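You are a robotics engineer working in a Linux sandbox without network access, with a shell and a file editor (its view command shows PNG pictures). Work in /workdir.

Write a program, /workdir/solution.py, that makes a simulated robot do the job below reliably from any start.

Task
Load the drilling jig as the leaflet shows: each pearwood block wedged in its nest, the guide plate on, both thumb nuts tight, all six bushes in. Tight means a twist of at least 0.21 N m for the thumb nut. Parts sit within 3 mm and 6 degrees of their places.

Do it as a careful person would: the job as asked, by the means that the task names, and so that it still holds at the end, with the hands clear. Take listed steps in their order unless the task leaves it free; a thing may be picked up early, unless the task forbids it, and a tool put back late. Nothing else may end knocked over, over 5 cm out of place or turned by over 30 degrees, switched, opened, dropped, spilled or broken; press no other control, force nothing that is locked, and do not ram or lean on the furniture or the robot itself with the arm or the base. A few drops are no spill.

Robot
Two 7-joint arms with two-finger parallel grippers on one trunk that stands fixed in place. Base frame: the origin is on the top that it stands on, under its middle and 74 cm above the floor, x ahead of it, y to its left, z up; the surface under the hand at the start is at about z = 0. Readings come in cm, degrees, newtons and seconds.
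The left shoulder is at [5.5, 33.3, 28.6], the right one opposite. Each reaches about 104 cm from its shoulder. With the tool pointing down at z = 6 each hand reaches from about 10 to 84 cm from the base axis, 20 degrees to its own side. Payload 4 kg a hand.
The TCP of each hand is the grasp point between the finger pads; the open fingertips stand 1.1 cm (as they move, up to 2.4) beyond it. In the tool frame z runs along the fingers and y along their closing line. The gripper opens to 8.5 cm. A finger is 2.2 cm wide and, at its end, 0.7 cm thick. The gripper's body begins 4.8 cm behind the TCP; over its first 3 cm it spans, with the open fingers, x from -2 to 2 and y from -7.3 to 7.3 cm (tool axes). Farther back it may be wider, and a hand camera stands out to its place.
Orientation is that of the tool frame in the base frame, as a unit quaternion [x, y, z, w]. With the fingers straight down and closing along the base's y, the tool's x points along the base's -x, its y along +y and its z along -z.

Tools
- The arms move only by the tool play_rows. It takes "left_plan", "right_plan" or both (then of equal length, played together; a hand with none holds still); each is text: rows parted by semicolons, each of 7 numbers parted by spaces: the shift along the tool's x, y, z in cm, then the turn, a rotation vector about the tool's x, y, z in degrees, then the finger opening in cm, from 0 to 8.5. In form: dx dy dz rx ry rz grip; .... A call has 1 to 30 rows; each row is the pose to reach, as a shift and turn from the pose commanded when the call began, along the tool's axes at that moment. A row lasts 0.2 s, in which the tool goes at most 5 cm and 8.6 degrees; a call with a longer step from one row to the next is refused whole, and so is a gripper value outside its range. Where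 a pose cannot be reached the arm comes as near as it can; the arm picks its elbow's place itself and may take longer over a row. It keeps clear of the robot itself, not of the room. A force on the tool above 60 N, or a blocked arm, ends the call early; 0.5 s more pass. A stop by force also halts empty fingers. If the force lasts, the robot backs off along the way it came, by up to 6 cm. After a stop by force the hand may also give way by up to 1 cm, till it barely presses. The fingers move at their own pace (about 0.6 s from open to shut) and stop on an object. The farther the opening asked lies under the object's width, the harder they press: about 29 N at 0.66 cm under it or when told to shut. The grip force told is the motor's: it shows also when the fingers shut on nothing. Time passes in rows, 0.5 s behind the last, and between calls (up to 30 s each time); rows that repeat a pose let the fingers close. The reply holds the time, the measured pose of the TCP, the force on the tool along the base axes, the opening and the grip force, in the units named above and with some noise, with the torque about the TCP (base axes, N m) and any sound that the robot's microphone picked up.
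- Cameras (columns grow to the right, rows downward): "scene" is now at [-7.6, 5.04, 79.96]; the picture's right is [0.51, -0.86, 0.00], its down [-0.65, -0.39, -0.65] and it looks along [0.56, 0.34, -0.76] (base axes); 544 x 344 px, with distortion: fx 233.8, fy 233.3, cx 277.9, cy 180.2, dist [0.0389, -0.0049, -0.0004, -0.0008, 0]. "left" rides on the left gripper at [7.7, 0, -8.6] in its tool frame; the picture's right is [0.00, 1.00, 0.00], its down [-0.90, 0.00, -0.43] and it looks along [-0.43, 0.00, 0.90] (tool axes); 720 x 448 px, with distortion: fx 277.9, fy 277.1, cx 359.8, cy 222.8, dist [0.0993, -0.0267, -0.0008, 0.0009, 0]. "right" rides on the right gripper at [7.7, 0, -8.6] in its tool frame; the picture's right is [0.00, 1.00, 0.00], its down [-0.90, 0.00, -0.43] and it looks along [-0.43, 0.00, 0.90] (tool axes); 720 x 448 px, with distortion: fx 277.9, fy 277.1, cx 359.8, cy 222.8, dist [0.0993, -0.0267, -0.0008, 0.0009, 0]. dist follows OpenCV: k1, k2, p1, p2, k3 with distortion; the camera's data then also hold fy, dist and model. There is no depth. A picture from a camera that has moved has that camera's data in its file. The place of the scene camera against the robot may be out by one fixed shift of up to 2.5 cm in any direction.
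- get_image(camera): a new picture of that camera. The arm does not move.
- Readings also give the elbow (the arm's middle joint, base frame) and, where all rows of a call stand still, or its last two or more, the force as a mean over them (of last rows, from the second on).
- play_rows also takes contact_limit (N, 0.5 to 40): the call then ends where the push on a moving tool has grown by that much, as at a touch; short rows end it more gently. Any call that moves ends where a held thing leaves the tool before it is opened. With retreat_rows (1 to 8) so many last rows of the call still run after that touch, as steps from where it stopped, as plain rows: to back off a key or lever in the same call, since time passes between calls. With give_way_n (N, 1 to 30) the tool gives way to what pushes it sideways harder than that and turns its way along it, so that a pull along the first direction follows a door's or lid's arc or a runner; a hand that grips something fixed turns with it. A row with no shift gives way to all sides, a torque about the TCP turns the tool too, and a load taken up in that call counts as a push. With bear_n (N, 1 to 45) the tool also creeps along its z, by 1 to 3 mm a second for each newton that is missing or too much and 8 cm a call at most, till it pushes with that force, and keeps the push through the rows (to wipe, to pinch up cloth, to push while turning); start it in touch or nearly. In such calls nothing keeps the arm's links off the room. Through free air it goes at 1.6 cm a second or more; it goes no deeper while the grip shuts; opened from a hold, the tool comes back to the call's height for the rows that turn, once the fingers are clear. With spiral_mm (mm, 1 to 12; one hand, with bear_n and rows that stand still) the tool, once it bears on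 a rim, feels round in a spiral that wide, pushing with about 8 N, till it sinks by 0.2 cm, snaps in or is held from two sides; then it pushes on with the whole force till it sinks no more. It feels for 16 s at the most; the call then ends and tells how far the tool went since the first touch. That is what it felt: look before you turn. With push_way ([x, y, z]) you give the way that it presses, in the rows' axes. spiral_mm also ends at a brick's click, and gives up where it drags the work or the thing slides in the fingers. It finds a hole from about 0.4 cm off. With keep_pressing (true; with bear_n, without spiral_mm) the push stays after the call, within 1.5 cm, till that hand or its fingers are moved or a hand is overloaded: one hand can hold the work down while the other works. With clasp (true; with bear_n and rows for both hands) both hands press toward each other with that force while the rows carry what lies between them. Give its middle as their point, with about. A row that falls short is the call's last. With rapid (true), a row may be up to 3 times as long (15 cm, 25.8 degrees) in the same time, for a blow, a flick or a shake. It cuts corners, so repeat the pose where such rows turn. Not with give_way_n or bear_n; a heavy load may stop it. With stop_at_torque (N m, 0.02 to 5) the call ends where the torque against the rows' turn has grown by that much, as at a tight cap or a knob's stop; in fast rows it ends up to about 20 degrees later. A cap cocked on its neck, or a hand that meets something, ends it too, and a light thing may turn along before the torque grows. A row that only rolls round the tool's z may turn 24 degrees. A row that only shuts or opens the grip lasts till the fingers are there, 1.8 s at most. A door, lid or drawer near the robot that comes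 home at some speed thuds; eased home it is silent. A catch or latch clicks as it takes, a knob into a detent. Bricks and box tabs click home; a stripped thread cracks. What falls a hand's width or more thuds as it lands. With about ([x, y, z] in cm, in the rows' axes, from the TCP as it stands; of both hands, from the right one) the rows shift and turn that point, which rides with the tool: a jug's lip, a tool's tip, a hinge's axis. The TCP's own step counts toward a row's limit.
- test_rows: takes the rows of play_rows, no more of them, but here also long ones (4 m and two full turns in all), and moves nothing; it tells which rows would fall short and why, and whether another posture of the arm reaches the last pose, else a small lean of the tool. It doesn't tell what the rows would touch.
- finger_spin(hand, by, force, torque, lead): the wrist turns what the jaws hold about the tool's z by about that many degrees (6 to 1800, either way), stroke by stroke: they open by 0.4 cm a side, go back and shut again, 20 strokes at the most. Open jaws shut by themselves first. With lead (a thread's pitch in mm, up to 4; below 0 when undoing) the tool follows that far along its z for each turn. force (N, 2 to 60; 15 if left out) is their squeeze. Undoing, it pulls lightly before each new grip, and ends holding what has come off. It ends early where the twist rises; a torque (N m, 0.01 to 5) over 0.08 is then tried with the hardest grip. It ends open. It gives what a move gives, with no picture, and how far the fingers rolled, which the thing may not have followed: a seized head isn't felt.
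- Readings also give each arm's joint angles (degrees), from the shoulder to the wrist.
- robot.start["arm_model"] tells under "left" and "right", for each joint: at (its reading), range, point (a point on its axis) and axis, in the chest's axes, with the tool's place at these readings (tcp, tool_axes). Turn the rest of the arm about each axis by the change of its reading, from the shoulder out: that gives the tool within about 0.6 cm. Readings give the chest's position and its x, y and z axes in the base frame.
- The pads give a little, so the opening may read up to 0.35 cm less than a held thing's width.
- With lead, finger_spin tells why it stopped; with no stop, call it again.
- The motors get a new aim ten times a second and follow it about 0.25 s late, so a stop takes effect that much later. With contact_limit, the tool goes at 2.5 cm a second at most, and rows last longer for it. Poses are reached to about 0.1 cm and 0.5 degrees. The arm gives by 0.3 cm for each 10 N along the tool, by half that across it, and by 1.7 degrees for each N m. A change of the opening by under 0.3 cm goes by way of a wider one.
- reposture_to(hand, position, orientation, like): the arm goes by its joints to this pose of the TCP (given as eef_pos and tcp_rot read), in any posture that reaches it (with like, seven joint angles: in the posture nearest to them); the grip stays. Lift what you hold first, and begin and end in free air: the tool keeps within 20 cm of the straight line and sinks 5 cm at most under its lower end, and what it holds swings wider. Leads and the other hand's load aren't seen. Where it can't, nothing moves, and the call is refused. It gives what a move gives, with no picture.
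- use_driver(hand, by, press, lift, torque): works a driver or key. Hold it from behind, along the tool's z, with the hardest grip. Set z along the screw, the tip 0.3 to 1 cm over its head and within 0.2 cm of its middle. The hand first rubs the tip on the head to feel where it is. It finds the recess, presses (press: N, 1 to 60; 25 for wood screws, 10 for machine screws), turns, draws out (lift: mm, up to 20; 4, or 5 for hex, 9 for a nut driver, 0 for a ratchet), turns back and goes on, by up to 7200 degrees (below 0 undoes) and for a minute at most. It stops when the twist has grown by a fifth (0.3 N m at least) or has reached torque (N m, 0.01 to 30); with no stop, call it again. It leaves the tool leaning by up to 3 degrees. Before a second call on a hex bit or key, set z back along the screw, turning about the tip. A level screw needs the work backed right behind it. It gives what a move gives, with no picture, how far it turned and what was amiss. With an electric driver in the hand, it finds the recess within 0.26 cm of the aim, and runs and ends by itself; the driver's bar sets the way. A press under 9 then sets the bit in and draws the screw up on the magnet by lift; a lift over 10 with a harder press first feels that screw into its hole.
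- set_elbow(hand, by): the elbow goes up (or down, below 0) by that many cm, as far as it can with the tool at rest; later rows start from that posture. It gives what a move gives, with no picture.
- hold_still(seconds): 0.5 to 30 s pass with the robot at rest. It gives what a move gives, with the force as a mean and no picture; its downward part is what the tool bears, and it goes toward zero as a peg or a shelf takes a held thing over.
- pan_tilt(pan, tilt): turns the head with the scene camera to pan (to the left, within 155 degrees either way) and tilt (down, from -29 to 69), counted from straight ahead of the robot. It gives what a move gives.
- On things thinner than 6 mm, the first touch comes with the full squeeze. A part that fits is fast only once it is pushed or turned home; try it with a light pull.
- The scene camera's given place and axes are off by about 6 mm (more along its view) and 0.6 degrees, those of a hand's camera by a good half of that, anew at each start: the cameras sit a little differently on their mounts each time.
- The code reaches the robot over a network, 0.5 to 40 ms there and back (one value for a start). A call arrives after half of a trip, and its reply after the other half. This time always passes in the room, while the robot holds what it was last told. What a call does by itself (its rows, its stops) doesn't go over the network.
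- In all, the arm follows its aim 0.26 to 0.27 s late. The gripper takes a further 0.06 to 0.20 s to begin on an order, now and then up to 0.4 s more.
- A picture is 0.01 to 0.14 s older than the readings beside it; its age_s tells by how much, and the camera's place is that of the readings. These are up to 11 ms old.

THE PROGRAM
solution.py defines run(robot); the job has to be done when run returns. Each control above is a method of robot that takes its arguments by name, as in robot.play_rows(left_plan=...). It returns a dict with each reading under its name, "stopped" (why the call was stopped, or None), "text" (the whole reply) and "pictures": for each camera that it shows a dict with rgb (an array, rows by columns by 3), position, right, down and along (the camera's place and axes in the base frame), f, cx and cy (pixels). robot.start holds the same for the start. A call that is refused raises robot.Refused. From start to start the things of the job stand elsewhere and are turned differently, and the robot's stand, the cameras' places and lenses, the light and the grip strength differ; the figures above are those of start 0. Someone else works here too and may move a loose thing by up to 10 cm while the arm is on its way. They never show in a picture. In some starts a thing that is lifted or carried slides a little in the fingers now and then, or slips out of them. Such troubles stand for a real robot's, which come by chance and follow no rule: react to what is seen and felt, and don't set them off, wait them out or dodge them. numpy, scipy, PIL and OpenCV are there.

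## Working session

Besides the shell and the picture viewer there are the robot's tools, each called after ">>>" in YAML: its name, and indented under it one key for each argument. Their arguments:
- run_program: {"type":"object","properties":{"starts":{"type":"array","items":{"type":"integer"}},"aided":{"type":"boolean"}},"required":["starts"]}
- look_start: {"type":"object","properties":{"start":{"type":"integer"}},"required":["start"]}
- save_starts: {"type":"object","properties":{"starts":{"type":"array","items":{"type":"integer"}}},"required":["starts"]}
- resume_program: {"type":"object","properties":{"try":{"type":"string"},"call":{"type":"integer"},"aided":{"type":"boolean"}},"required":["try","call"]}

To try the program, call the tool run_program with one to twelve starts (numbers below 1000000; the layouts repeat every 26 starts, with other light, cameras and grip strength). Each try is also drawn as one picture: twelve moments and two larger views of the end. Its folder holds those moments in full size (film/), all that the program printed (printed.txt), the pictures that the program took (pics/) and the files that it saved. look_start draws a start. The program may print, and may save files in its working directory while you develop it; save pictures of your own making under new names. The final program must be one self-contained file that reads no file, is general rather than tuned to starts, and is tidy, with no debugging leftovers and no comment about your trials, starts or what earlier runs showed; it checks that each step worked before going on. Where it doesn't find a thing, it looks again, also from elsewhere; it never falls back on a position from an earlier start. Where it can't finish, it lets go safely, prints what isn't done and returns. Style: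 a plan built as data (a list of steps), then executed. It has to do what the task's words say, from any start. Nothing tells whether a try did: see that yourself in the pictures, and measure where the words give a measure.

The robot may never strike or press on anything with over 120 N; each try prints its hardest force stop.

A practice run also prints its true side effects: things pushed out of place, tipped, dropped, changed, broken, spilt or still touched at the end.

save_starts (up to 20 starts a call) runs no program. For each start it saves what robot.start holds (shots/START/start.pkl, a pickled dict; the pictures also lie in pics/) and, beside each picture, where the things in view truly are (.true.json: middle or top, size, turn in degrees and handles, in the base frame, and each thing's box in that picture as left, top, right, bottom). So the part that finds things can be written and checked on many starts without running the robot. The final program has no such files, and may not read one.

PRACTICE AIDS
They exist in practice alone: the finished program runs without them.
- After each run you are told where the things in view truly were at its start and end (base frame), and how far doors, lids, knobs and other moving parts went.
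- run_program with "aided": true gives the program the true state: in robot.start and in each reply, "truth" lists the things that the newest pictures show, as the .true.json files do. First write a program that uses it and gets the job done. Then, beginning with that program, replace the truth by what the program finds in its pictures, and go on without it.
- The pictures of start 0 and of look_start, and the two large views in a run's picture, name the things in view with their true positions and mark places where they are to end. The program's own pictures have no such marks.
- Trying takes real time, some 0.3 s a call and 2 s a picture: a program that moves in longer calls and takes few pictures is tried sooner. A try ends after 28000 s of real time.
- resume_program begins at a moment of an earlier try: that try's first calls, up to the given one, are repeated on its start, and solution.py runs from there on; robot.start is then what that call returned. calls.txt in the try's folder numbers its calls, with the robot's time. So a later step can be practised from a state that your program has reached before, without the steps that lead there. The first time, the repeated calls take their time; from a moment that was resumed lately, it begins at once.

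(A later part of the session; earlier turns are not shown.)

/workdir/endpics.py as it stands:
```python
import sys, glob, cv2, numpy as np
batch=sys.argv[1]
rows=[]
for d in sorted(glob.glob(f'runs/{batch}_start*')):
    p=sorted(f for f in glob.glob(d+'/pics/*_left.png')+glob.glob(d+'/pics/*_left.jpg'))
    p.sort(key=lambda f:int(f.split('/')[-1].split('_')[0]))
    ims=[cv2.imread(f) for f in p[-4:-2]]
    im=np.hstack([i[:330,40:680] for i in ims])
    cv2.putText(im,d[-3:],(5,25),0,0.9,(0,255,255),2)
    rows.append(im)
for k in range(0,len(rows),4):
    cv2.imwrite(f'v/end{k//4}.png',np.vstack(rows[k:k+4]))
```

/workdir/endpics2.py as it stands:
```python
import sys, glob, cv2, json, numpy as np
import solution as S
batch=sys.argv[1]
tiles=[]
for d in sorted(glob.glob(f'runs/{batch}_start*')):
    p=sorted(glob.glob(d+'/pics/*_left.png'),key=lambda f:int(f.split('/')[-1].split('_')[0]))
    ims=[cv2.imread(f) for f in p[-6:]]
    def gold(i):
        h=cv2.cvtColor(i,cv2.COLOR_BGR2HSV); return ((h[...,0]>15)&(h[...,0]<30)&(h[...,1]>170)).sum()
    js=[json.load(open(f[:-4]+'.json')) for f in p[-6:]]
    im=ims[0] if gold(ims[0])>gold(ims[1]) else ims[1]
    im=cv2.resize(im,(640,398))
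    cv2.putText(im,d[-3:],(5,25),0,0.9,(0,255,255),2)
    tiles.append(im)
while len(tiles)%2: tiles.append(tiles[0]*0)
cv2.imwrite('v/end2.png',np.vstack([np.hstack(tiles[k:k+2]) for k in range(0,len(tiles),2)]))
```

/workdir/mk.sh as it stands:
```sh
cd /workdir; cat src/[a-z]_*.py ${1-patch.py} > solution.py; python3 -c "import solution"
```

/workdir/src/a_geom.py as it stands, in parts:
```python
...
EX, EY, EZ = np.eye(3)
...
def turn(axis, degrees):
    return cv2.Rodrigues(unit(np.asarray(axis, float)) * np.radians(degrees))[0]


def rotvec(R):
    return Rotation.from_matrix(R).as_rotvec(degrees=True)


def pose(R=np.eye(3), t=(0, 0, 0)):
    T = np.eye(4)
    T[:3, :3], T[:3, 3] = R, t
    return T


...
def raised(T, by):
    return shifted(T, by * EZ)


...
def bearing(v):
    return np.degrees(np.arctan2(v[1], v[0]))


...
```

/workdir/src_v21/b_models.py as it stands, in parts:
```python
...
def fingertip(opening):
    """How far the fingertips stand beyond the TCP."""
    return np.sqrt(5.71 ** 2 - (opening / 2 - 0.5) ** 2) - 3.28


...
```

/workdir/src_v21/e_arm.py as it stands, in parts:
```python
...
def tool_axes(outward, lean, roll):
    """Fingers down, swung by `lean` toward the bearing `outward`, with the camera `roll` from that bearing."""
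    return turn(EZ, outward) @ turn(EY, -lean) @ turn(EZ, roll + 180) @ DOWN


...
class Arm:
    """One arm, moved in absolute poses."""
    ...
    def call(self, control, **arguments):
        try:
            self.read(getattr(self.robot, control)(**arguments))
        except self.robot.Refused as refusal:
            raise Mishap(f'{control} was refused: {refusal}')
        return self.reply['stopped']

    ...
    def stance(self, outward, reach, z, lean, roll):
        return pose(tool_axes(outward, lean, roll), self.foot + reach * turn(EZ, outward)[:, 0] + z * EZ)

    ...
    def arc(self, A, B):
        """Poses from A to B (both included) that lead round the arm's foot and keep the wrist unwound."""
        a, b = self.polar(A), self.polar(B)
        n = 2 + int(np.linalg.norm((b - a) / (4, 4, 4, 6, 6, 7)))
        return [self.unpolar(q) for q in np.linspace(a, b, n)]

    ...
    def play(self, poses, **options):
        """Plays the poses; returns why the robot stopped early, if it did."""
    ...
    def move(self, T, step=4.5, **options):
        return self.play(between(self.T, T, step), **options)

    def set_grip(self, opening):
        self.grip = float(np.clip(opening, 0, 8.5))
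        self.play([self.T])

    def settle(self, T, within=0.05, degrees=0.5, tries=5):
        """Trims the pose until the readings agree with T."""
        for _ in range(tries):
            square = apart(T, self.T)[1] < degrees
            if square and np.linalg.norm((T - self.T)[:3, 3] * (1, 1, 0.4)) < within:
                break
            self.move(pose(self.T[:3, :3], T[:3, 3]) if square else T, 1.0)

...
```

View /workdir/v/end2.png

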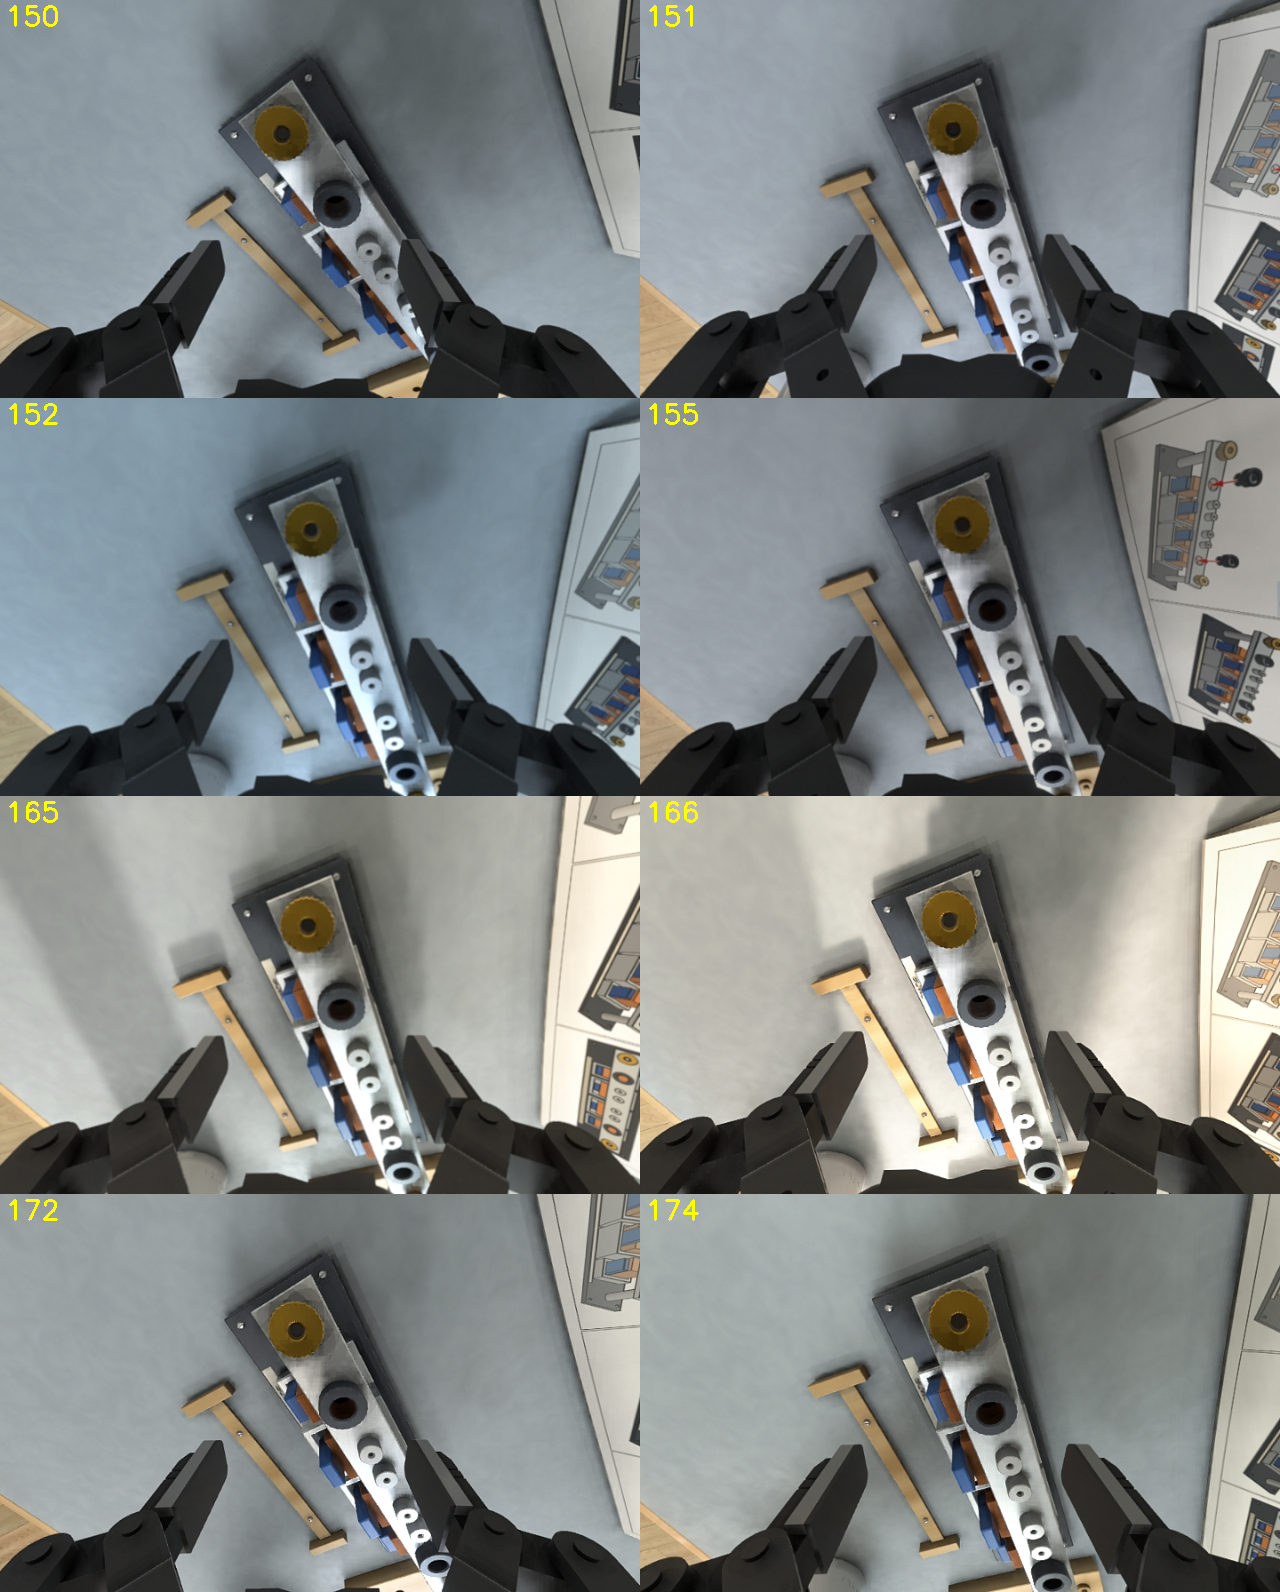

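>>> run_program:
  starts: [182,185,189,194,196,197,199,205]
  aided: false

```text
start 182: the program ran to its end; ended at 2253 s after 1305 calls; force stops 0; side effects: none; picture: runs/032_start182/film.png
truly, at the start (base frame, cm): pearwood block middle [27.4, 86.3, 2.3], turned -5.0 degrees; locking wedge middle [25.9, 71.6, 1.2], turned 90.0 degrees; pearwood block middle [42.1, 68.5, 1.3], turned 177.0 degrees; locking wedge middle [25.9, 66.1, 1.3], turned -90.0 degrees; pearwood block middle [38.9, 98.8, 1.3], turned 15.0 degrees; locking wedge middle [36.6, 75.0, 2.0], turned -156.0 degrees; pearwood block middle [20.3, 76.2, 2.3], turned -80.0 degrees; locking wedge middle [37.7, 83.8, 2.0], turned -32.0 degrees; guide plate middle [22.1, 56.0, 1.7], turned -90.0 degrees; small drill bush middle [16.3, 35.4, 1.1], turned 14.0 degrees; small drill bush middle [46.9, 50.2, 1.1], turned 132.0 degrees; small drill bush middle [24.9, 51.2, 1.1], turned -13.0 degrees; small drill bush middle [36.4, 24.8, 1.1], turned 59.0 degrees; large drill bush middle [41.7, 49.4, 1.1], turned 103.0 degrees; large drill bush middle [46.4, 54.8, 1.1], turned 164.0 degrees; thumb nut middle [26.0, 34.2, 2.6], turned -89.0 degrees
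truly, at the end (base frame, cm): pearwood block middle [33.1, 64.5, 3.5], turned 1.0 degrees; locking wedge middle [30.3, 59.3, 5.1], turned -90.0 degrees; pearwood block middle [33.0, 52.8, 4.4], turned 90.0 degrees; locking wedge middle [30.3, 64.6, 3.2], turned -90.0 degrees; pearwood block middle [33.1, 59.2, 4.4], turned -90.0 degrees; locking wedge middle [30.3, 47.5, 3.2], turned -90.0 degrees; pearwood block middle [33.0, 47.5, 3.5], turned 142.0 degrees; locking wedge middle [30.3, 52.8, 5.1], turned -90.0 degrees; guide plate middle [33.8, 55.9, 6.5], turned -90.0 degrees; small drill bush middle [33.8, 57.9, 7.0], turned 108.0 degrees; small drill bush middle [33.8, 54.0, 7.0], turned -168.0 degrees; small drill bush middle [33.8, 51.5, 7.0], turned 132.0 degrees; large drill bush middle [33.8, 64.4, 7.0], turned 118.0 degrees; large drill bush middle [33.8, 47.4, 7.0], turned 173.0 degrees; thumb nut middle [33.8, 42.0, 7.7], turned -98.0 degrees; thumb nut middle [33.8, 70.0, 7.7], turned -5.0 degrees
block 1: the small bush is not between the fingers as it should be
small bush 3: the small bush is not between the fingers as it should be
small bush 3: the small bush is not between the fingers as it should be
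The jig is loaded.

start 185: the program ran to its end; ended at 1800 s after 1024 calls; force stops 0; side effects: none; picture: runs/032_start185/film.png
truly, at the start (base frame, cm): pearwood block middle [36.2, 79.2, 2.3], turned 4.0 degrees; locking wedge middle [10.0, 53.1, 2.0], turned 47.0 degrees; pearwood block middle [33.2, 95.4, 1.3], turned 93.0 degrees; locking wedge middle [17.0, 83.5, 2.0], turned -12.0 degrees; pearwood block middle [6.3, 74.2, 1.3], turned 82.0 degrees; locking wedge middle [18.6, 65.1, 2.0], turned 57.0 degrees; pearwood block middle [34.5, 70.9, 2.3], turned -38.0 degrees; locking wedge middle [15.1, 51.5, 2.0], turned -64.0 degrees; guide plate middle [22.1, 46.0, 1.7], turned -90.0 degrees; small drill bush middle [39.8, 41.4, 1.1], turned -168.0 degrees; small drill bush middle [25.1, 27.1, 1.1], turned 149.0 degrees; small drill bush middle [41.6, 19.9, 1.1], turned -136.0 degrees; small drill bush middle [48.8, 26.7, 1.1], turned 38.0 degrees; large drill bush middle [13.5, 19.9, 1.1], turned 177.0 degrees; large drill bush middle [41.3, 51.0, 1.1], turned 154.0 degrees; thumb nut middle [35.1, 23.3, 2.8], turned -91.0 degrees
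truly, at the end (base frame, cm): pearwood block middle [33.0, 37.5, 3.5], turned -18.0 degrees; locking wedge middle [30.3, 42.9, 5.1], turned 90.0 degrees; pearwood block middle [33.0, 42.8, 4.4], turned 0.0 degrees; locking wedge middle [30.3, 37.4, 3.2], turned -89.0 degrees; pearwood block middle [33.1, 49.2, 4.4], turned 0.0 degrees; locking wedge middle [30.3, 54.5, 3.2], turned 90.0 degrees; pearwood block middle [33.1, 54.5, 3.5], turned 47.0 degrees; locking wedge middle [30.3, 49.3, 5.1], turned -90.0 degrees; guide plate middle [33.7, 46.0, 6.5], turned -90.0 degrees; small drill bush middle [33.7, 48.0, 7.0], turned -93.0 degrees; small drill bush middle [33.7, 44.1, 7.0], turned -162.0 degrees; small drill bush middle [33.7, 41.6, 7.0], turned -18.0 degrees; large drill bush middle [33.7, 54.5, 7.0], turned -100.0 degrees; large drill bush middle [33.7, 37.6, 7.0], turned 153.0 degrees; thumb nut middle [33.8, 60.0, 7.7], turned -92.0 degrees; thumb nut middle [33.8, 32.0, 7.7], turned -94.0 degrees
The jig is loaded.

start 189: the program ran to its end; ended at 1964 s after 1120 calls; force stops 0; side effects: none; picture: runs/032_start189/film.png
truly, at the start (base frame, cm): pearwood block middle [23.1, 73.3, 2.3], turned -1.0 degrees; locking wedge middle [50.3, 86.3, 2.0], turned 122.0 degrees; pearwood block middle [43.5, 53.8, 1.3], turned -95.0 degrees; locking wedge middle [41.4, 83.3, 2.0], turned -44.0 degrees; pearwood block middle [12.9, 45.5, 1.3], turned 102.0 degrees; locking wedge middle [27.1, 64.0, 2.0], turned 74.0 degrees; pearwood block middle [41.7, 68.8, 2.3], turned -94.0 degrees; locking wedge middle [21.5, 65.6, 2.0], turned -109.0 degrees; guide plate middle [22.1, 46.0, 1.7], turned -90.0 degrees; small drill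 bush middle [17.3, 50.8, 1.1], turned -172.0 degrees; small drill bush middle [42.4, 44.5, 1.1], turned -172.0 degrees; small drill bush middle [11.0, 39.8, 1.1], turned -77.0 degrees; small drill bush middle [42.4, 39.2, 1.1], turned -48.0 degrees; large drill bush middle [17.1, 22.4, 1.1], turned -26.0 degrees; large drill bush middle [29.8, 30.9, 1.9], turned 107.0 degrees; thumb nut middle [29.7, 20.1, 2.6], turned -124.0 degrees
truly, at the end (base frame, cm): pearwood block middle [33.1, 54.5, 3.5], turned 50.0 degrees; locking wedge middle [30.3, 37.5, 3.2], turned 90.0 degrees; pearwood block middle [33.0, 42.8, 4.4], turned -90.0 degrees; locking wedge middle [30.3, 42.8, 5.1], turned -90.0 degrees; pearwood block middle [33.1, 49.2, 4.4], turned 0.0 degrees; locking wedge middle [30.3, 49.3, 5.1], turned 90.0 degrees; pearwood block middle [33.0, 37.5, 3.5], turned 0.0 degrees; locking wedge middle [30.3, 54.5, 3.2], turned -90.0 degrees; guide plate middle [33.8, 46.0, 6.5], turned -90.0 degrees; small drill bush middle [33.8, 44.0, 7.0], turned -173.0 degrees; small drill bush middle [33.7, 41.5, 7.0], turned 109.0 degrees; small drill bush middle [33.7, 47.9, 7.0], turned 15.0 degrees; large drill bush middle [33.8, 37.4, 7.0], turned 22.0 degrees; large drill bush middle [33.7, 54.4, 7.0], turned 155.0 degrees; thumb nut middle [33.8, 60.0, 7.7], turned -75.0 degrees; thumb nut middle [33.8, 32.0, 7.7], turned -44.0 degrees
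block 4: the block is not between the fingers as it should be
small bush 2: the small bush is not between the fingers as it should be
large bush 1: the large bush is not between the fingers as it should be
The jig is loaded.

start 194: the program ran to its end; ended at 1650 s after 927 calls; force stops 0; side effects: none; picture: runs/032_start194/film.png
truly, at the start (base frame, cm): pearwood block middle [18.2, 75.1, 2.3], turned -43.0 degrees; locking wedge middle [45.5, 59.6, 2.0], turned -41.0 degrees; pearwood block middle [11.2, 83.2, 1.3], turned -76.0 degrees; locking wedge middle [32.3, 83.6, 2.0], turned 150.0 degrees; pearwood block middle [10.7, 65.0, 1.3], turned -33.0 degrees; locking wedge middle [23.5, 68.1, 2.0], turned -14.0 degrees; pearwood block middle [40.5, 66.0, 2.3], turned -21.0 degrees; locking wedge middle [36.1, 90.4, 2.0], turned -75.0 degrees; guide plate middle [22.1, 46.0, 1.7], turned -90.0 degrees; small drill bush middle [46.0, 48.4, 1.1], turned 154.0 degrees; small drill bush middle [46.7, 28.9, 1.1], turned -73.0 degrees; small drill bush middle [16.5, 31.0, 1.1], turned -82.0 degrees; small drill bush middle [50.8, 19.3, 1.1], turned 173.0 degrees; large drill bush middle [34.6, 28.2, 1.3], turned -4.0 degrees; large drill bush middle [15.6, 44.0, 1.1], turned -27.0 degrees; thumb nut middle [34.9, 23.6, 2.6], turned -87.0 degrees
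truly, at the end (base frame, cm): pearwood block middle [33.0, 37.5, 3.5], turned 10.0 degrees; locking wedge middle [30.3, 49.2, 5.1], turned 90.0 degrees; pearwood block middle [33.0, 42.8, 4.4], turned 180.0 degrees; locking wedge middle [30.3, 42.8, 5.1], turned 90.0 degrees; pearwood block middle [33.1, 49.2, 4.4], turned -90.0 degrees; locking wedge middle [30.3, 37.5, 3.2], turned -91.0 degrees; pearwood block middle [33.1, 54.5, 3.5], turned 55.0 degrees; locking wedge middle [30.3, 54.4, 3.2], turned -91.0 degrees; guide plate middle [33.7, 46.0, 6.5], turned -90.0 degrees; small drill bush middle [33.7, 41.5, 7.0], turned -132.0 degrees; small drill bush middle [33.7, 47.9, 7.0], turned 17.0 degrees; small drill bush middle [33.7, 44.0, 7.0], turned -63.0 degrees; large drill bush middle [33.6, 37.5, 7.0], turned 64.0 degrees; large drill bush middle [33.7, 54.5, 7.0], turned -8.0 degrees; thumb nut middle [33.8, 32.0, 7.7], turned -139.0 degrees; thumb nut middle [33.8, 60.0, 7.7], turned -38.0 degrees
The jig is loaded.

start 196: the program ran to its end; ended at 1857 s after 1099 calls; force stops 0; side effects: none; picture: runs/032_start196/film.png
truly, at the start (base frame, cm): pearwood block middle [23.1, 74.0, 2.3], turned -27.0 degrees; locking wedge middle [28.5, 67.0, 1.2], turned 100.0 degrees; pearwood block middle [42.0, 73.3, 1.3], turned 31.0 degrees; locking wedge middle [11.3, 71.1, 2.0], turned 118.0 degrees; pearwood block middle [35.4, 92.4, 1.3], turned 93.0 degrees; locking wedge middle [25.2, 67.5, 2.0], turned -23.0 degrees; pearwood block middle [38.9, 67.0, 2.3], turned -73.0 degrees; locking wedge middle [33.4, 58.1, 2.8], turned 177.0 degrees; guide plate middle [22.1, 46.0, 1.7], turned -90.0 degrees; small drill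 bush middle [42.1, 48.5, 1.1], turned -131.0 degrees; small drill bush middle [41.5, 19.5, 1.1], turned -132.0 degrees; small drill bush middle [39.5, 13.1, 0.8], turned -5.0 degrees; small drill bush middle [42.4, 34.0, 1.1], turned 139.0 degrees; large drill bush middle [44.9, 39.3, 1.1], turned 109.0 degrees; large drill bush middle [10.2, 41.3, 1.1], turned -129.0 degrees; thumb nut middle [24.3, 21.6, 2.6], turned -121.0 degrees
truly, at the end (base frame, cm): pearwood block middle [33.0, 37.5, 3.5], turned -75.0 degrees; locking wedge middle [30.3, 37.4, 3.2], turned 90.0 degrees; pearwood block middle [33.0, 42.8, 4.4], turned 0.0 degrees; locking wedge middle [30.3, 49.1, 5.1], turned 90.0 degrees; pearwood block middle [33.1, 49.2, 4.4], turned 0.0 degrees; locking wedge middle [30.3, 42.9, 5.1], turned 90.0 degrees; pearwood block middle [33.1, 54.5, 3.5], turned 58.0 degrees; locking wedge middle [30.3, 54.5, 3.2], turned 90.0 degrees; guide plate middle [33.8, 46.0, 6.5], turned -90.0 degrees; small drill bush middle [33.8, 48.0, 7.0], turned -72.0 degrees; small drill bush middle [33.8, 41.6, 7.0], turned -93.0 degrees; small drill bush middle [33.8, 44.1, 7.0], turned 153.0 degrees; large drill bush middle [33.8, 37.5, 7.0], turned 139.0 degrees; large drill bush middle [33.8, 54.6, 7.0], turned -136.0 degrees; thumb nut middle [33.8, 32.0, 7.7], turned -162.0 degrees; thumb nut middle [33.8, 60.0, 7.7], turned -90.0 degrees
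The jig is loaded.

start 197: the program ran to its end; ended at 2174 s after 1278 calls; force stops 0; side effects: none; picture: runs/032_start197/film.png
truly, at the start (base frame, cm): pearwood block middle [35.6, 84.1, 2.3], turned 29.0 degrees; locking wedge middle [5.6, 63.7, 2.0], turned 101.0 degrees; pearwood block middle [41.8, 58.8, 1.3], turned 101.0 degrees; locking wedge middle [11.2, 83.4, 2.0], turned -116.0 degrees; pearwood block middle [14.0, 98.6, 1.3], turned 78.0 degrees; locking wedge middle [32.3, 63.2, 2.8], turned -31.0 degrees; pearwood block middle [22.3, 74.0, 2.3], turned -39.0 degrees; locking wedge middle [30.1, 67.1, 2.8], turned 121.0 degrees; guide plate middle [22.1, 51.0, 1.7], turned -90.0 degrees; small drill bush middle [14.4, 17.8, 1.1], turned -123.0 degrees; small drill bush middle [26.4, 47.0, 1.1], turned 45.0 degrees; small drill bush middle [24.9, 18.5, 0.8], turned -1.0 degrees; small drill bush middle [40.2, 45.3, 1.1], turned 70.0 degrees; large drill bush middle [31.1, 38.5, 1.9], turned 153.0 degrees; large drill bush middle [42.9, 39.6, 1.1], turned -76.0 degrees; thumb nut middle [36.7, 28.5, 3.0], turned -90.0 degrees
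truly, at the end (base frame, cm): pearwood block middle [33.0, 42.5, 3.5], turned 68.0 degrees; locking wedge middle [30.3, 42.4, 3.2], turned 90.0 degrees; pearwood block middle [33.0, 47.8, 4.4], turned 90.0 degrees; locking wedge middle [30.3, 47.9, 5.1], turned -90.0 degrees; pearwood block middle [33.1, 54.2, 4.4], turned 0.0 degrees; locking wedge middle [30.3, 59.4, 3.2], turned -90.0 degrees; pearwood block middle [33.1, 59.5, 3.5], turned 51.0 degrees; locking wedge middle [30.3, 54.3, 5.1], turned 90.0 degrees; guide plate middle [33.8, 51.0, 6.5], turned -90.0 degrees; small drill bush middle [33.9, 52.9, 7.0], turned -100.0 degrees; small drill bush middle [33.9, 46.5, 7.0], turned -6.0 degrees; small drill bush middle [33.8, 49.0, 7.0], turned 84.0 degrees; large drill bush middle [33.8, 59.5, 7.0], turned 106.0 degrees; large drill bush middle [33.8, 42.5, 7.0], turned -46.0 degrees; thumb nut middle [33.8, 65.0, 7.7], turned -47.0 degrees; thumb nut middle [33.8, 37.0, 7.7], turned 139.0 degrees
thumb nut 1: the nut is not between the fingers as it should be
thumb nut 2: the nut is not between the fingers as it should be
small bush 4: the small bush is not between the fingers as it should be
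The jig is loaded.

start 199: the program ran to its end; ended at 2340 s after 1294 calls; force stops 0; side effects: none; picture: runs/032_start199/film.png
truly, at the start (base frame, cm): pearwood block middle [22.3, 67.9, 2.3], turned 25.0 degrees; locking wedge middle [26.1, 48.5, 2.0], turned -88.0 degrees; pearwood block middle [14.3, 41.8, 1.3], turned 149.0 degrees; locking wedge middle [12.1, 71.2, 2.0], turned -3.0 degrees; pearwood block middle [39.4, 73.4, 1.3], turned 83.0 degrees; locking wedge middle [41.2, 66.4, 2.0], turned -96.0 degrees; pearwood block middle [33.2, 67.6, 2.3], turned -66.0 degrees; locking wedge middle [16.4, 65.5, 2.0], turned -31.0 degrees; guide plate middle [22.1, 46.0, 1.7], turned -90.0 degrees; small drill bush middle [16.1, 32.7, 1.1], turned -147.0 degrees; small drill bush middle [28.1, 28.6, 1.1], turned 167.0 degrees; small drill bush middle [43.6, 40.5, 1.1], turned 82.0 degrees; small drill bush middle [44.8, 26.6, 1.1], turned 172.0 degrees; large drill bush middle [16.3, 23.3, 1.1], turned 50.0 degrees; large drill bush middle [37.1, 34.4, 1.9], turned 125.0 degrees; thumb nut middle [36.7, 23.5, 3.0], turned -90.0 degrees
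truly, at the end (base frame, cm): pearwood block middle [33.0, 54.5, 3.5], turned 45.0 degrees; locking wedge middle [30.3, 37.6, 3.2], turned -90.0 degrees; pearwood block middle [33.1, 49.2, 4.4], turned 90.0 degrees; locking wedge middle [30.3, 42.8, 5.1], turned 90.0 degrees; pearwood block middle [33.0, 42.8, 4.4], turned 0.0 degrees; locking wedge middle [30.3, 54.5, 3.2], turned -90.0 degrees; pearwood block middle [33.0, 37.5, 3.5], turned 145.0 degrees; locking wedge middle [30.3, 49.2, 5.1], turned -90.0 degrees; guide plate middle [33.8, 46.0, 6.5], turned -90.0 degrees; small drill bush middle [33.8, 50.4, 7.0], turned -34.0 degrees; small drill bush middle [33.8, 44.0, 7.0], turned -178.0 degrees; small drill bush middle [33.8, 47.9, 7.0], turned 142.0 degrees; small drill bush middle [33.7, 41.5, 7.0], turned -82.0 degrees; large drill bush middle [33.7, 37.5, 7.0], turned 80.0 degrees; large drill bush middle [33.8, 54.4, 7.0], turned 154.0 degrees; thumb nut middle [33.8, 32.0, 7.7], turned -99.0 degrees
block 3: the block is not between the fingers as it should be
small bush 1: the small bush is not between the fingers as it should be
large bush 1 is not in its place
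The jig is loaded.

start 205: the program ran to its end; ended at 2225 s after 1271 calls; force stops 0; side effects: none; picture: runs/032_start205/film.png
truly, at the start (base frame, cm): pearwood block middle [10.7, 62.2, 2.3], turned 5.0 degrees; locking wedge middle [42.6, 62.7, 2.0], turned -141.0 degrees; pearwood block middle [41.8, 48.7, 1.3], turned 32.0 degrees; locking wedge middle [43.1, 77.9, 2.0], turned 138.0 degrees; pearwood block middle [37.6, 74.7, 1.3], turned -13.0 degrees; locking wedge middle [30.9, 93.9, 2.0], turned -130.0 degrees; pearwood block middle [29.5, 72.3, 2.3], turned -28.0 degrees; locking wedge middle [27.8, 76.9, 2.0], turned 166.0 degrees; guide plate middle [22.1, 46.0, 1.7], turned -90.0 degrees; small drill bush middle [17.9, 16.9, 1.1], turned -175.0 degrees; small drill bush middle [41.4, 39.1, 1.1], turned 84.0 degrees; small drill bush middle [45.3, 28.1, 1.1], turned -64.0 degrees; small drill bush middle [17.0, 30.5, 1.1], turned 47.0 degrees; large drill bush middle [45.7, 23.2, 1.1], turned -166.0 degrees; large drill bush middle [41.2, 33.5, 1.1], turned 163.0 degrees; thumb nut middle [25.4, 21.1, 2.6], turned -111.0 degrees
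truly, at the end (base frame, cm): pearwood block middle [33.0, 37.5, 3.5], turned 45.0 degrees; locking wedge middle [30.3, 49.1, 5.1], turned -90.0 degrees; pearwood block middle [33.0, 42.8, 4.4], turned 0.0 degrees; locking wedge middle [30.3, 37.5, 3.2], turned 90.0 degrees; pearwood block middle [33.1, 49.2, 4.4], turned -90.0 degrees; locking wedge middle [30.3, 54.4, 3.2], turned -90.0 degrees; pearwood block middle [33.1, 54.5, 3.5], turned 52.0 degrees; locking wedge middle [30.3, 42.9, 5.1], turned -90.0 degrees; guide plate middle [33.7, 46.0, 6.5], turned -90.0 degrees; small drill bush middle [33.7, 50.5, 7.0], turned -132.0 degrees; small drill bush middle [33.8, 47.9, 7.0], turned 17.0 degrees; small drill bush middle [33.7, 41.5, 7.0], turned 11.0 degrees; small drill bush middle [33.7, 44.0, 7.0], turned 65.0 degrees; large drill bush middle [33.7, 54.5, 7.0], turned -106.0 degrees; large drill bush middle [33.7, 37.5, 7.0], turned -151.0 degrees; thumb nut middle [33.8, 60.0, 7.7], turned -60.0 degrees
small bush 2: the small bush has moved
The jig is loaded.
```

```bash
cd /workdir && md5sum solution.py final_v21.py && python3 endpics.py 032 && python3 endpics2.py 032 && for d in runs/032_*; do echo $d $(grep -c finger_spin $d/calls.txt) $(cmp $d/solution.py solution.py && echo same); done
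```

```text
252feccb2616fd7e415354955ec5f869  solution.py
252feccb2616fd7e415354955ec5f869  final_v21.py
runs/032_start182 11 same
runs/032_start185 10 same
runs/032_start189 9 same
runs/032_start194 10 same
runs/032_start196 10 same
runs/032_start197 10 same
runs/032_start199 11 same
runs/032_start205 10 same
```

View /workdir/v/end2.png

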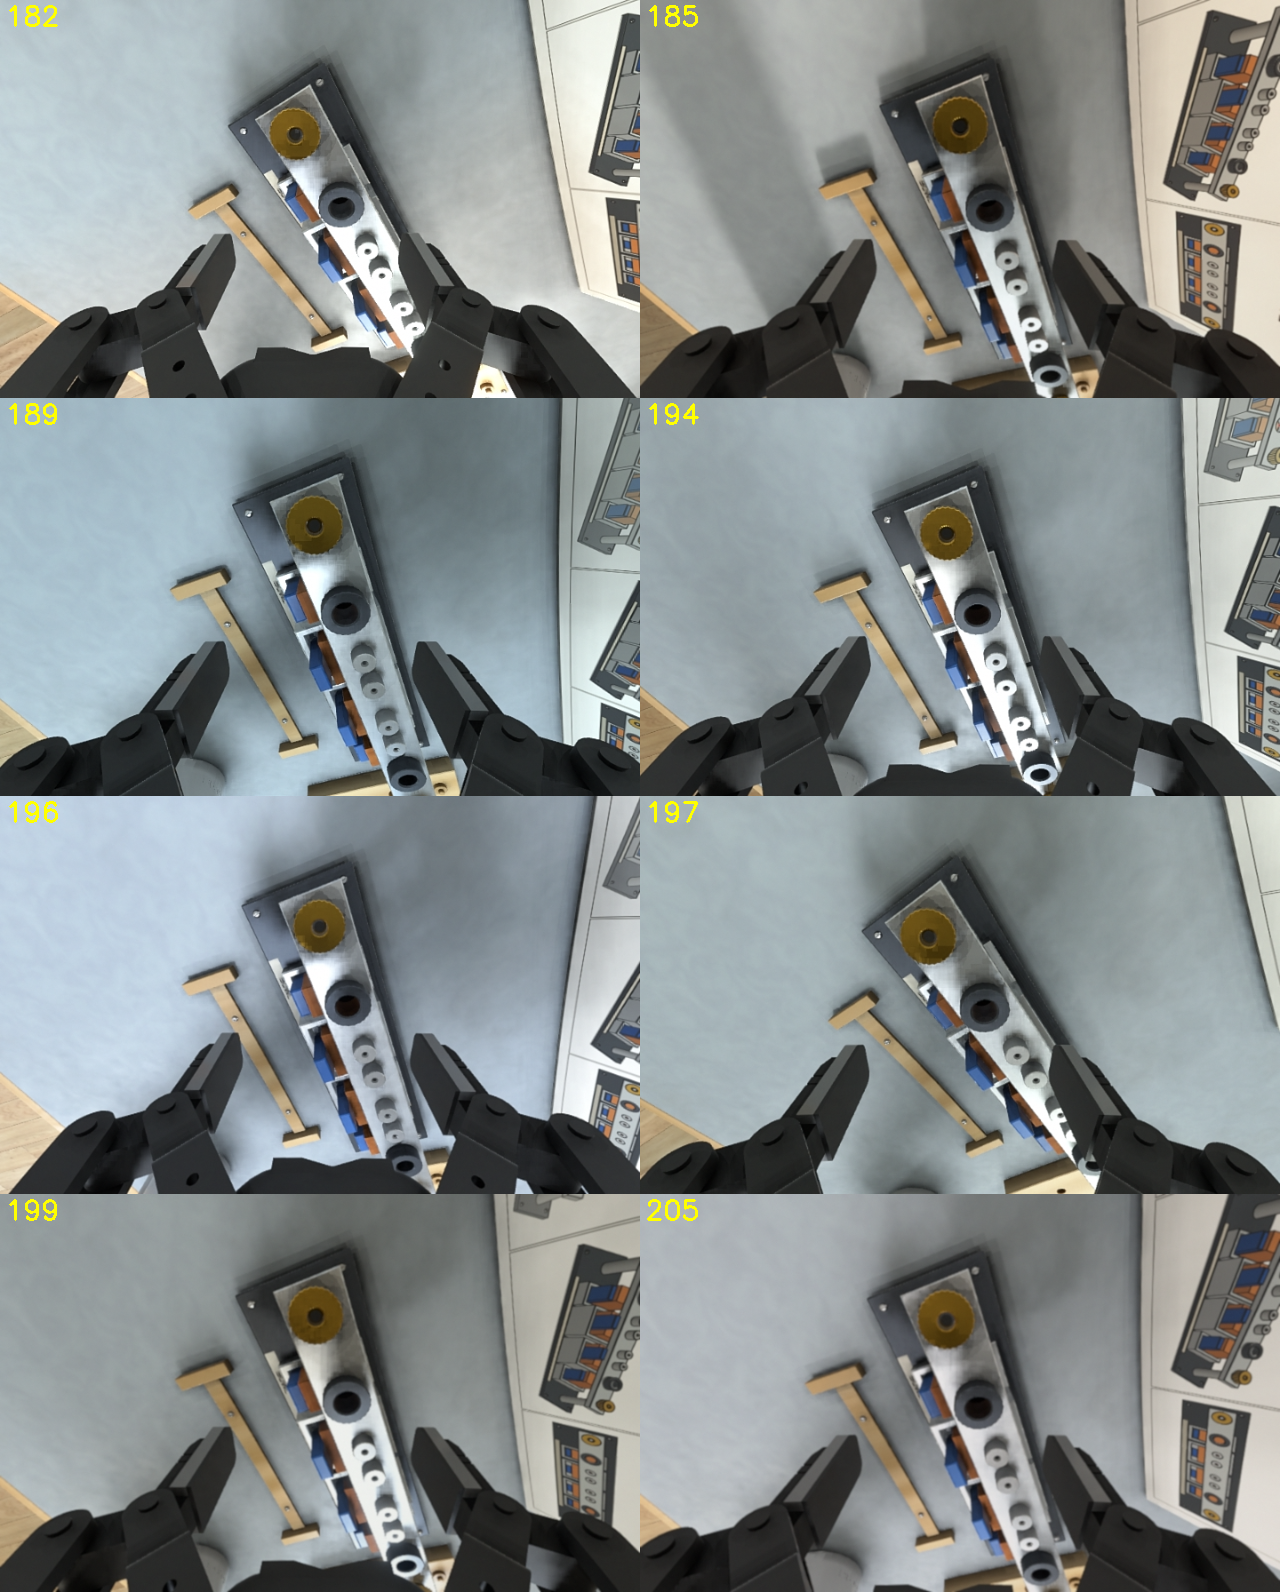

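View /workdir/v/end0.png

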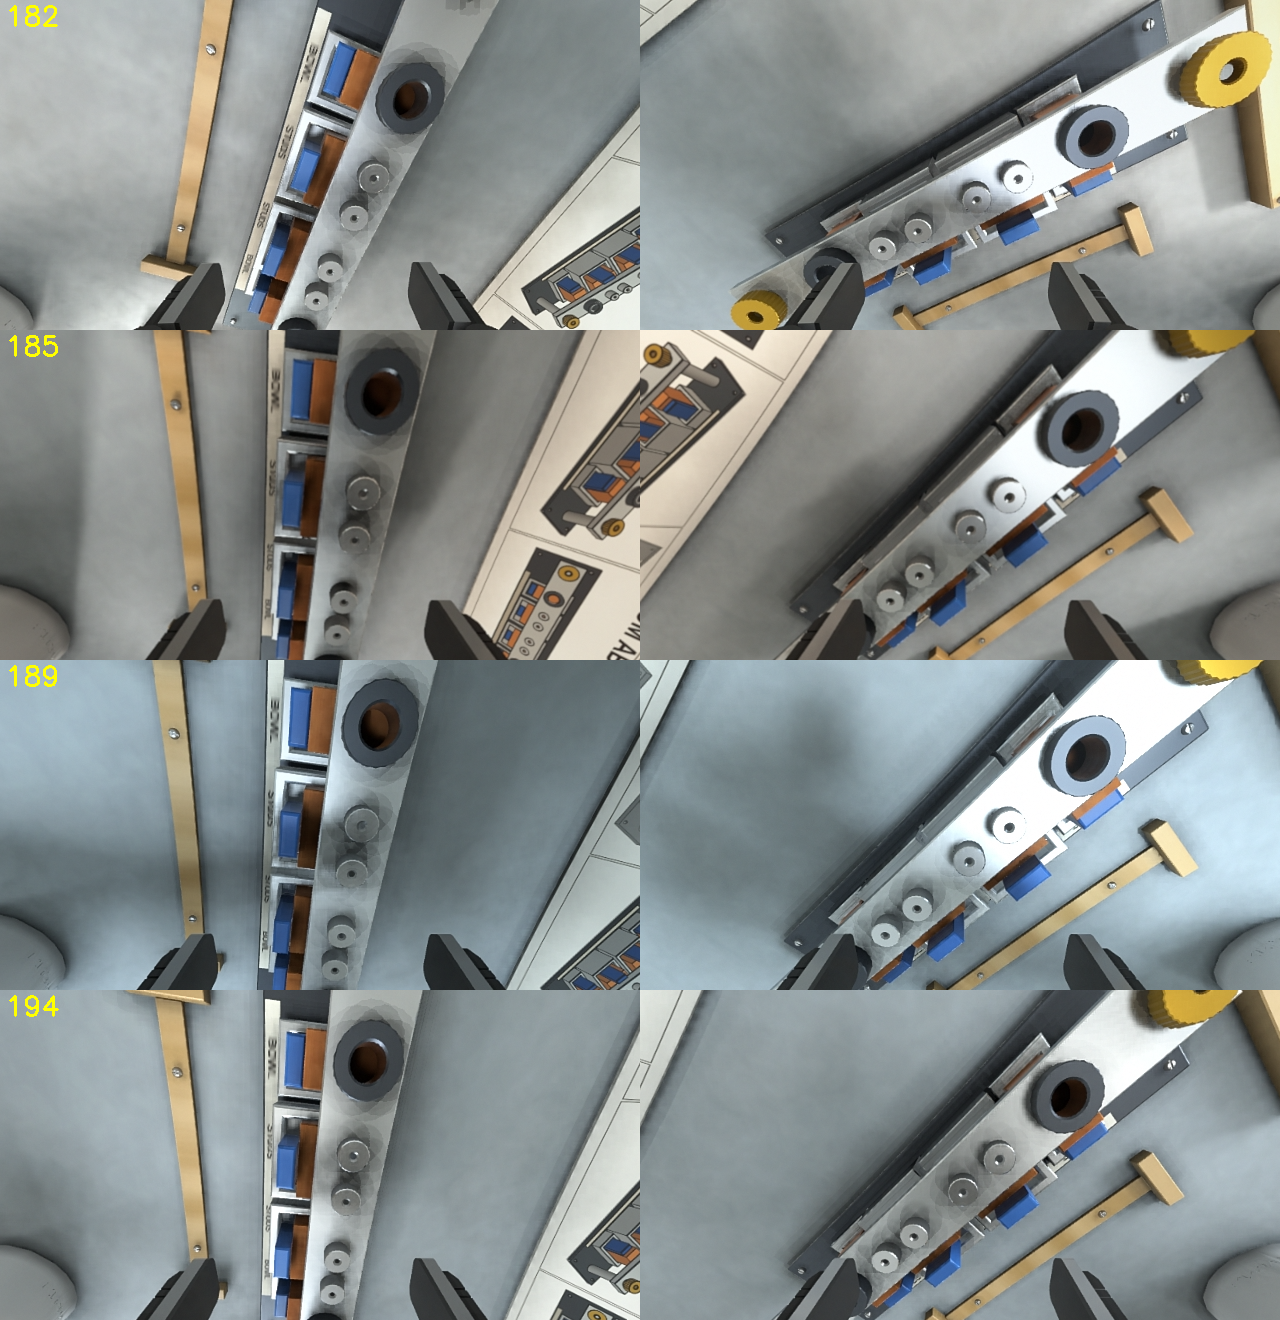

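View /workdir/v/end1.png

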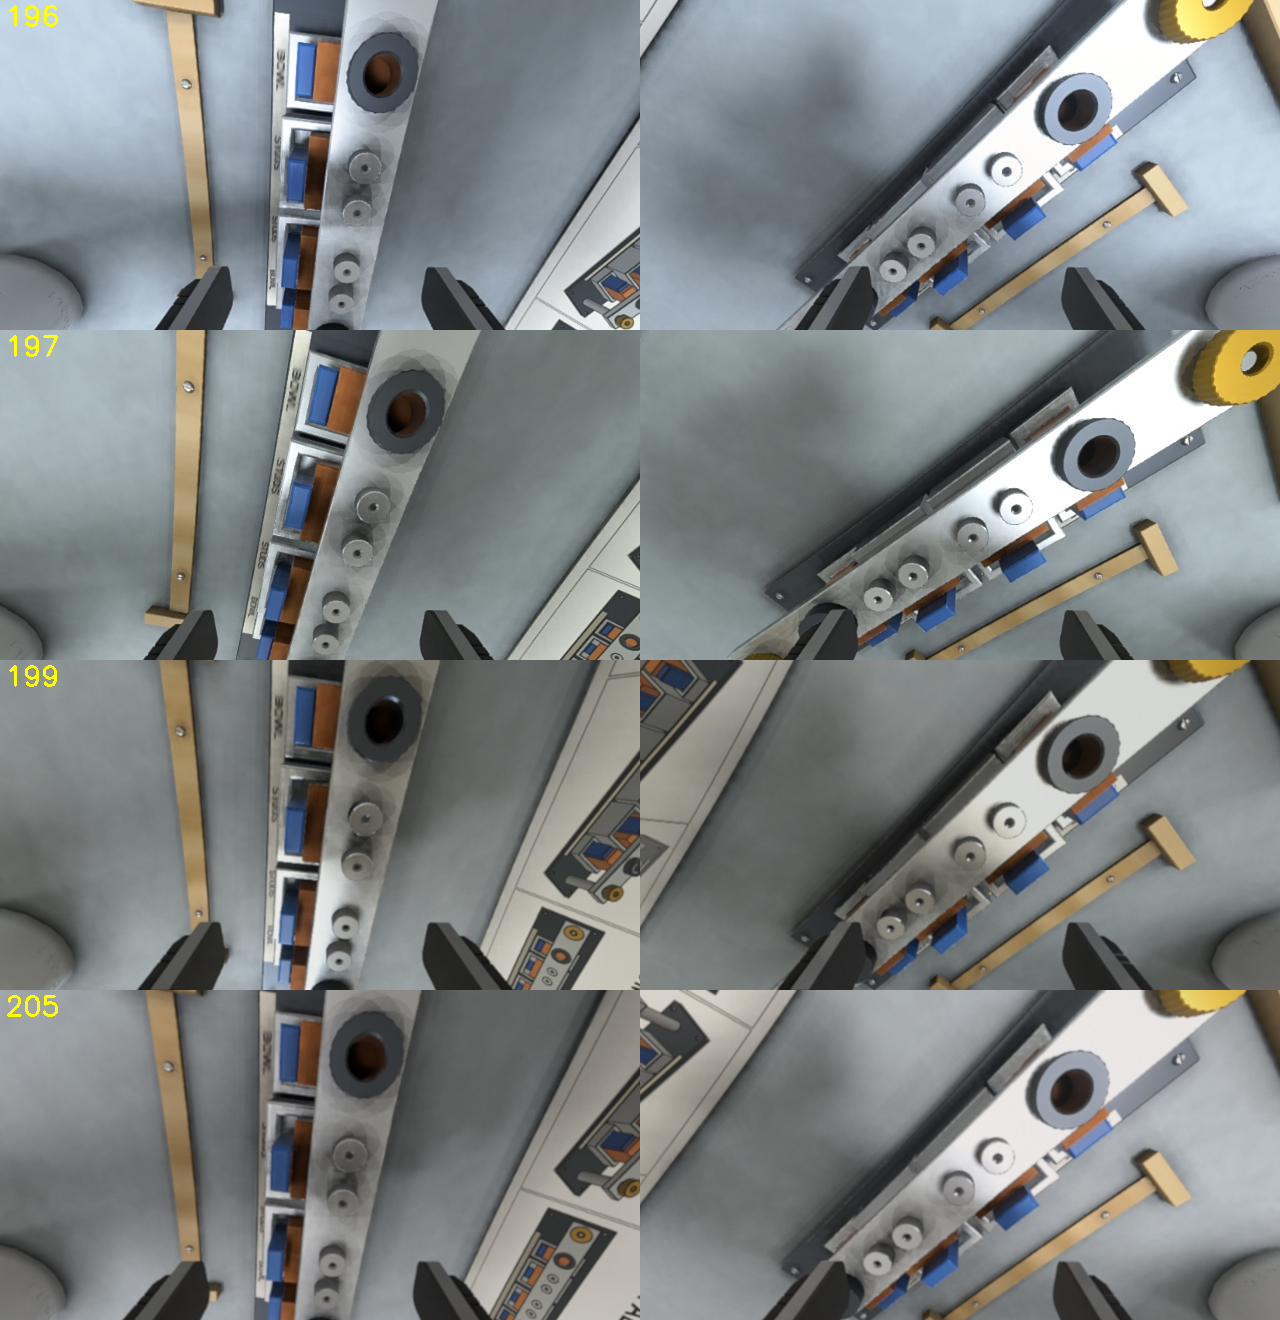

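```bash
cd /workdir && cat resume.py | head -60; tail -3 runs/031_start152/calls.txt; tail -3 runs/032_start197/calls.txt; for d in runs/031_* runs/032_*; do echo $d $(grep finger_spin $d/calls.txt | awk '{printf "%s ",$1}'); done
```

```text
LOST={1429:('small bush',(51.9,51,.8),(35.95,50.5,10.9))}
def lose(j):
    c=LOST.pop(round(REC.start['clock']),None)
    if c:
        j.bench.parts=[p for p in j.bench.parts if np.linalg.norm(p.at-c[1])>2];p=j.search(c[0],np.array(c[2]));p.tries=1
    return True
CASES={1429:(12,['small bush 2','small bush 3','small bush 4','large bush 1','large bush 2','last check','withdrawing the hand']),1794:(15,['large bush 1','large bush 2','last check']),1829:(16,['large bush 2','last check']),684:(8,['guide plate']),958:(8,['guide plate'])}
_ts=Bench.take_stock
def ts(s,views):
    overview = Overview(views, BENCH_LOW, BENCH_HIGH, KIT)
    s.fixtures, s.parts = [s.foot, s.jig], []
    s.find_fixtures(overview)
    s.fixtures.append(Thing('stand',s.jig.T@pose(t=(-11.65,0,1.7))))
    s.parts=s.find_plate(overview) if DONE<9 else []
    for pl in PL[:DONE]:
        t=Thing(pl.kind,pl.poses(s.jig)[0]);t.place=pl;t.tight=True;s.parts.append(t)
    if DONE==15: s.parts.append(Thing('large bush',PL[15].poses(s.jig)[0]))
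    for kind, spots in overview.spots([0.6,1.2, 2.0, 2.8]+[7.2,8]*(DONE>9), 60).items():
        n=KIT[kind]-sum(p.kind==kind for p in s.parts)
        if n: s.parts += s.find_parts(kind, spots, views, n)[:n]
    s.find_clutter(overview)
Bench.take_stock=ts
_bp=build_plan
def build_plan(places):
    global PL,DONE
    PL=places;DONE,names=CASES.get(round(REC.start['clock']),(5,['wedge 2','wedge 3','wedge 4','guide plate']))
    return [('open',lambda j:(j.arm.set_grip(8.5),True)[1]),('survey',Job.survey),('lose',lose),('u',lambda j:(setattr(j,'upset',True),True)[1])]+[s for s in _bp(places) if s[0] in names]
_run2=run
def run(robot):
    class R:
        def __getattr__(s,n): return getattr(robot,n)
    r=R();rep=robot.get_image(camera='left');r.start={**robot.start,**rep,'clock':robot.start['clock']}
    _run2(r)
1026 1841.0 s get_image
1027 1848.6 s play_rows
1028 1849.4 s play_rows
1276 2167.1 s set_elbow
1277 2172.9 s play_rows
1278 2173.7 s play_rows
runs/031_start150 580 583 586 589 591 626 629 632 635 638
runs/031_start151 579 582 584 588 590 624 627 630 633 635
runs/031_start152 549 552 556 559 562 565 598 601 605 608 610
runs/031_start155 599 603 608 611 613 652 656 659 663 665
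runs/031_start165 580 583 587 591 594 636 639 642 645 648
runs/031_start166 562 565 567 570 573 605 608 611 614 616
runs/031_start172 681 684 687 690 692 732 735 738 742 746
runs/031_start174 568 572 577 580 583 624 627 630 633 635
runs/032_start182 665 668 671 674 676 679 750 753 757 759 761
runs/032_start185 587 591 594 597 599 664 666 668 671 673
runs/032_start189 604 607 610 613 649 652 654 657 659
runs/032_start194 508 511 514 517 519 559 562 565 568 570
runs/032_start196 617 620 623 628 630 695 699 702 705 707
runs/032_start197 632 635 638 641 644 817 820 823 826 828
runs/032_start199 567 570 573 576 578 580 621 624 627 630 633
runs/032_start205 568 572 574 577 580 621 624 627 630 633
```

```bash
cd /workdir && cat > probe.py <<'EOF'


_run = run
def run(robot):
    if robot.start['clock'] < 1000:
        return _run(robot)
    class R:
        def __getattr__(s, n): return getattr(robot, n)
    r = R(); rep = robot.get_image(camera='left'); r.start = {**robot.start, **rep}
    arm = Arm(r, 'left')
    for y in (60.0, 32.0):
        at = np.array([33.76, y, 7.15 + fingertip(2.8) + 0.35])
        T = pose(tool_axes(bearing(at - arm.foot), 0, 0), at)
        arm.grip = 4.2
        arm.play([raised(P, max(20 - P[2, 3], 0)) for P in arm.arc(arm.T, T)])
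        arm.move(raised(T, 2), 1.0); arm.settle(raised(T, 2), 0.05)
        print('down', arm.move(T, 0.3, contact_limit=4)); arm.settle(T)
        arm.call('hold_still', seconds=1.0); zero = arm.reply['left_wrist_torque'][2]
        arm.set_grip(0); start = arm.T
        print('nut', y, 'opening', arm.opening, 'grip', arm.reply['left_gripper_force'], 'zero', zero)
        for k in range(14):
            arm.play([arm.T @ pose(turn(EZ, 0.4))] * 3)
            tq = arm.reply['left_wrist_torque'][2] - zero
            print('  roll %.1f twist %.2f' % (rotvec(start[:3, :3].T @ arm.T[:3, :3])[2], tq))
            if abs(tq) >= 0.225: break
        arm.set_grip(4.2); arm.move(raised(arm.T, 12), 1.0)
    T = arm.stance(100, 47, 30, 0, 0)
    arm.play([raised(P, max(20 - P[2, 3], 0)) for P in arm.arc(arm.T, T)])
EOF
sh mk.sh probe.py; tail -2 runs/032_start189/calls.txt
```

```text
1119 1963.1 s play_rows
1120 1963.8 s play_rows
```

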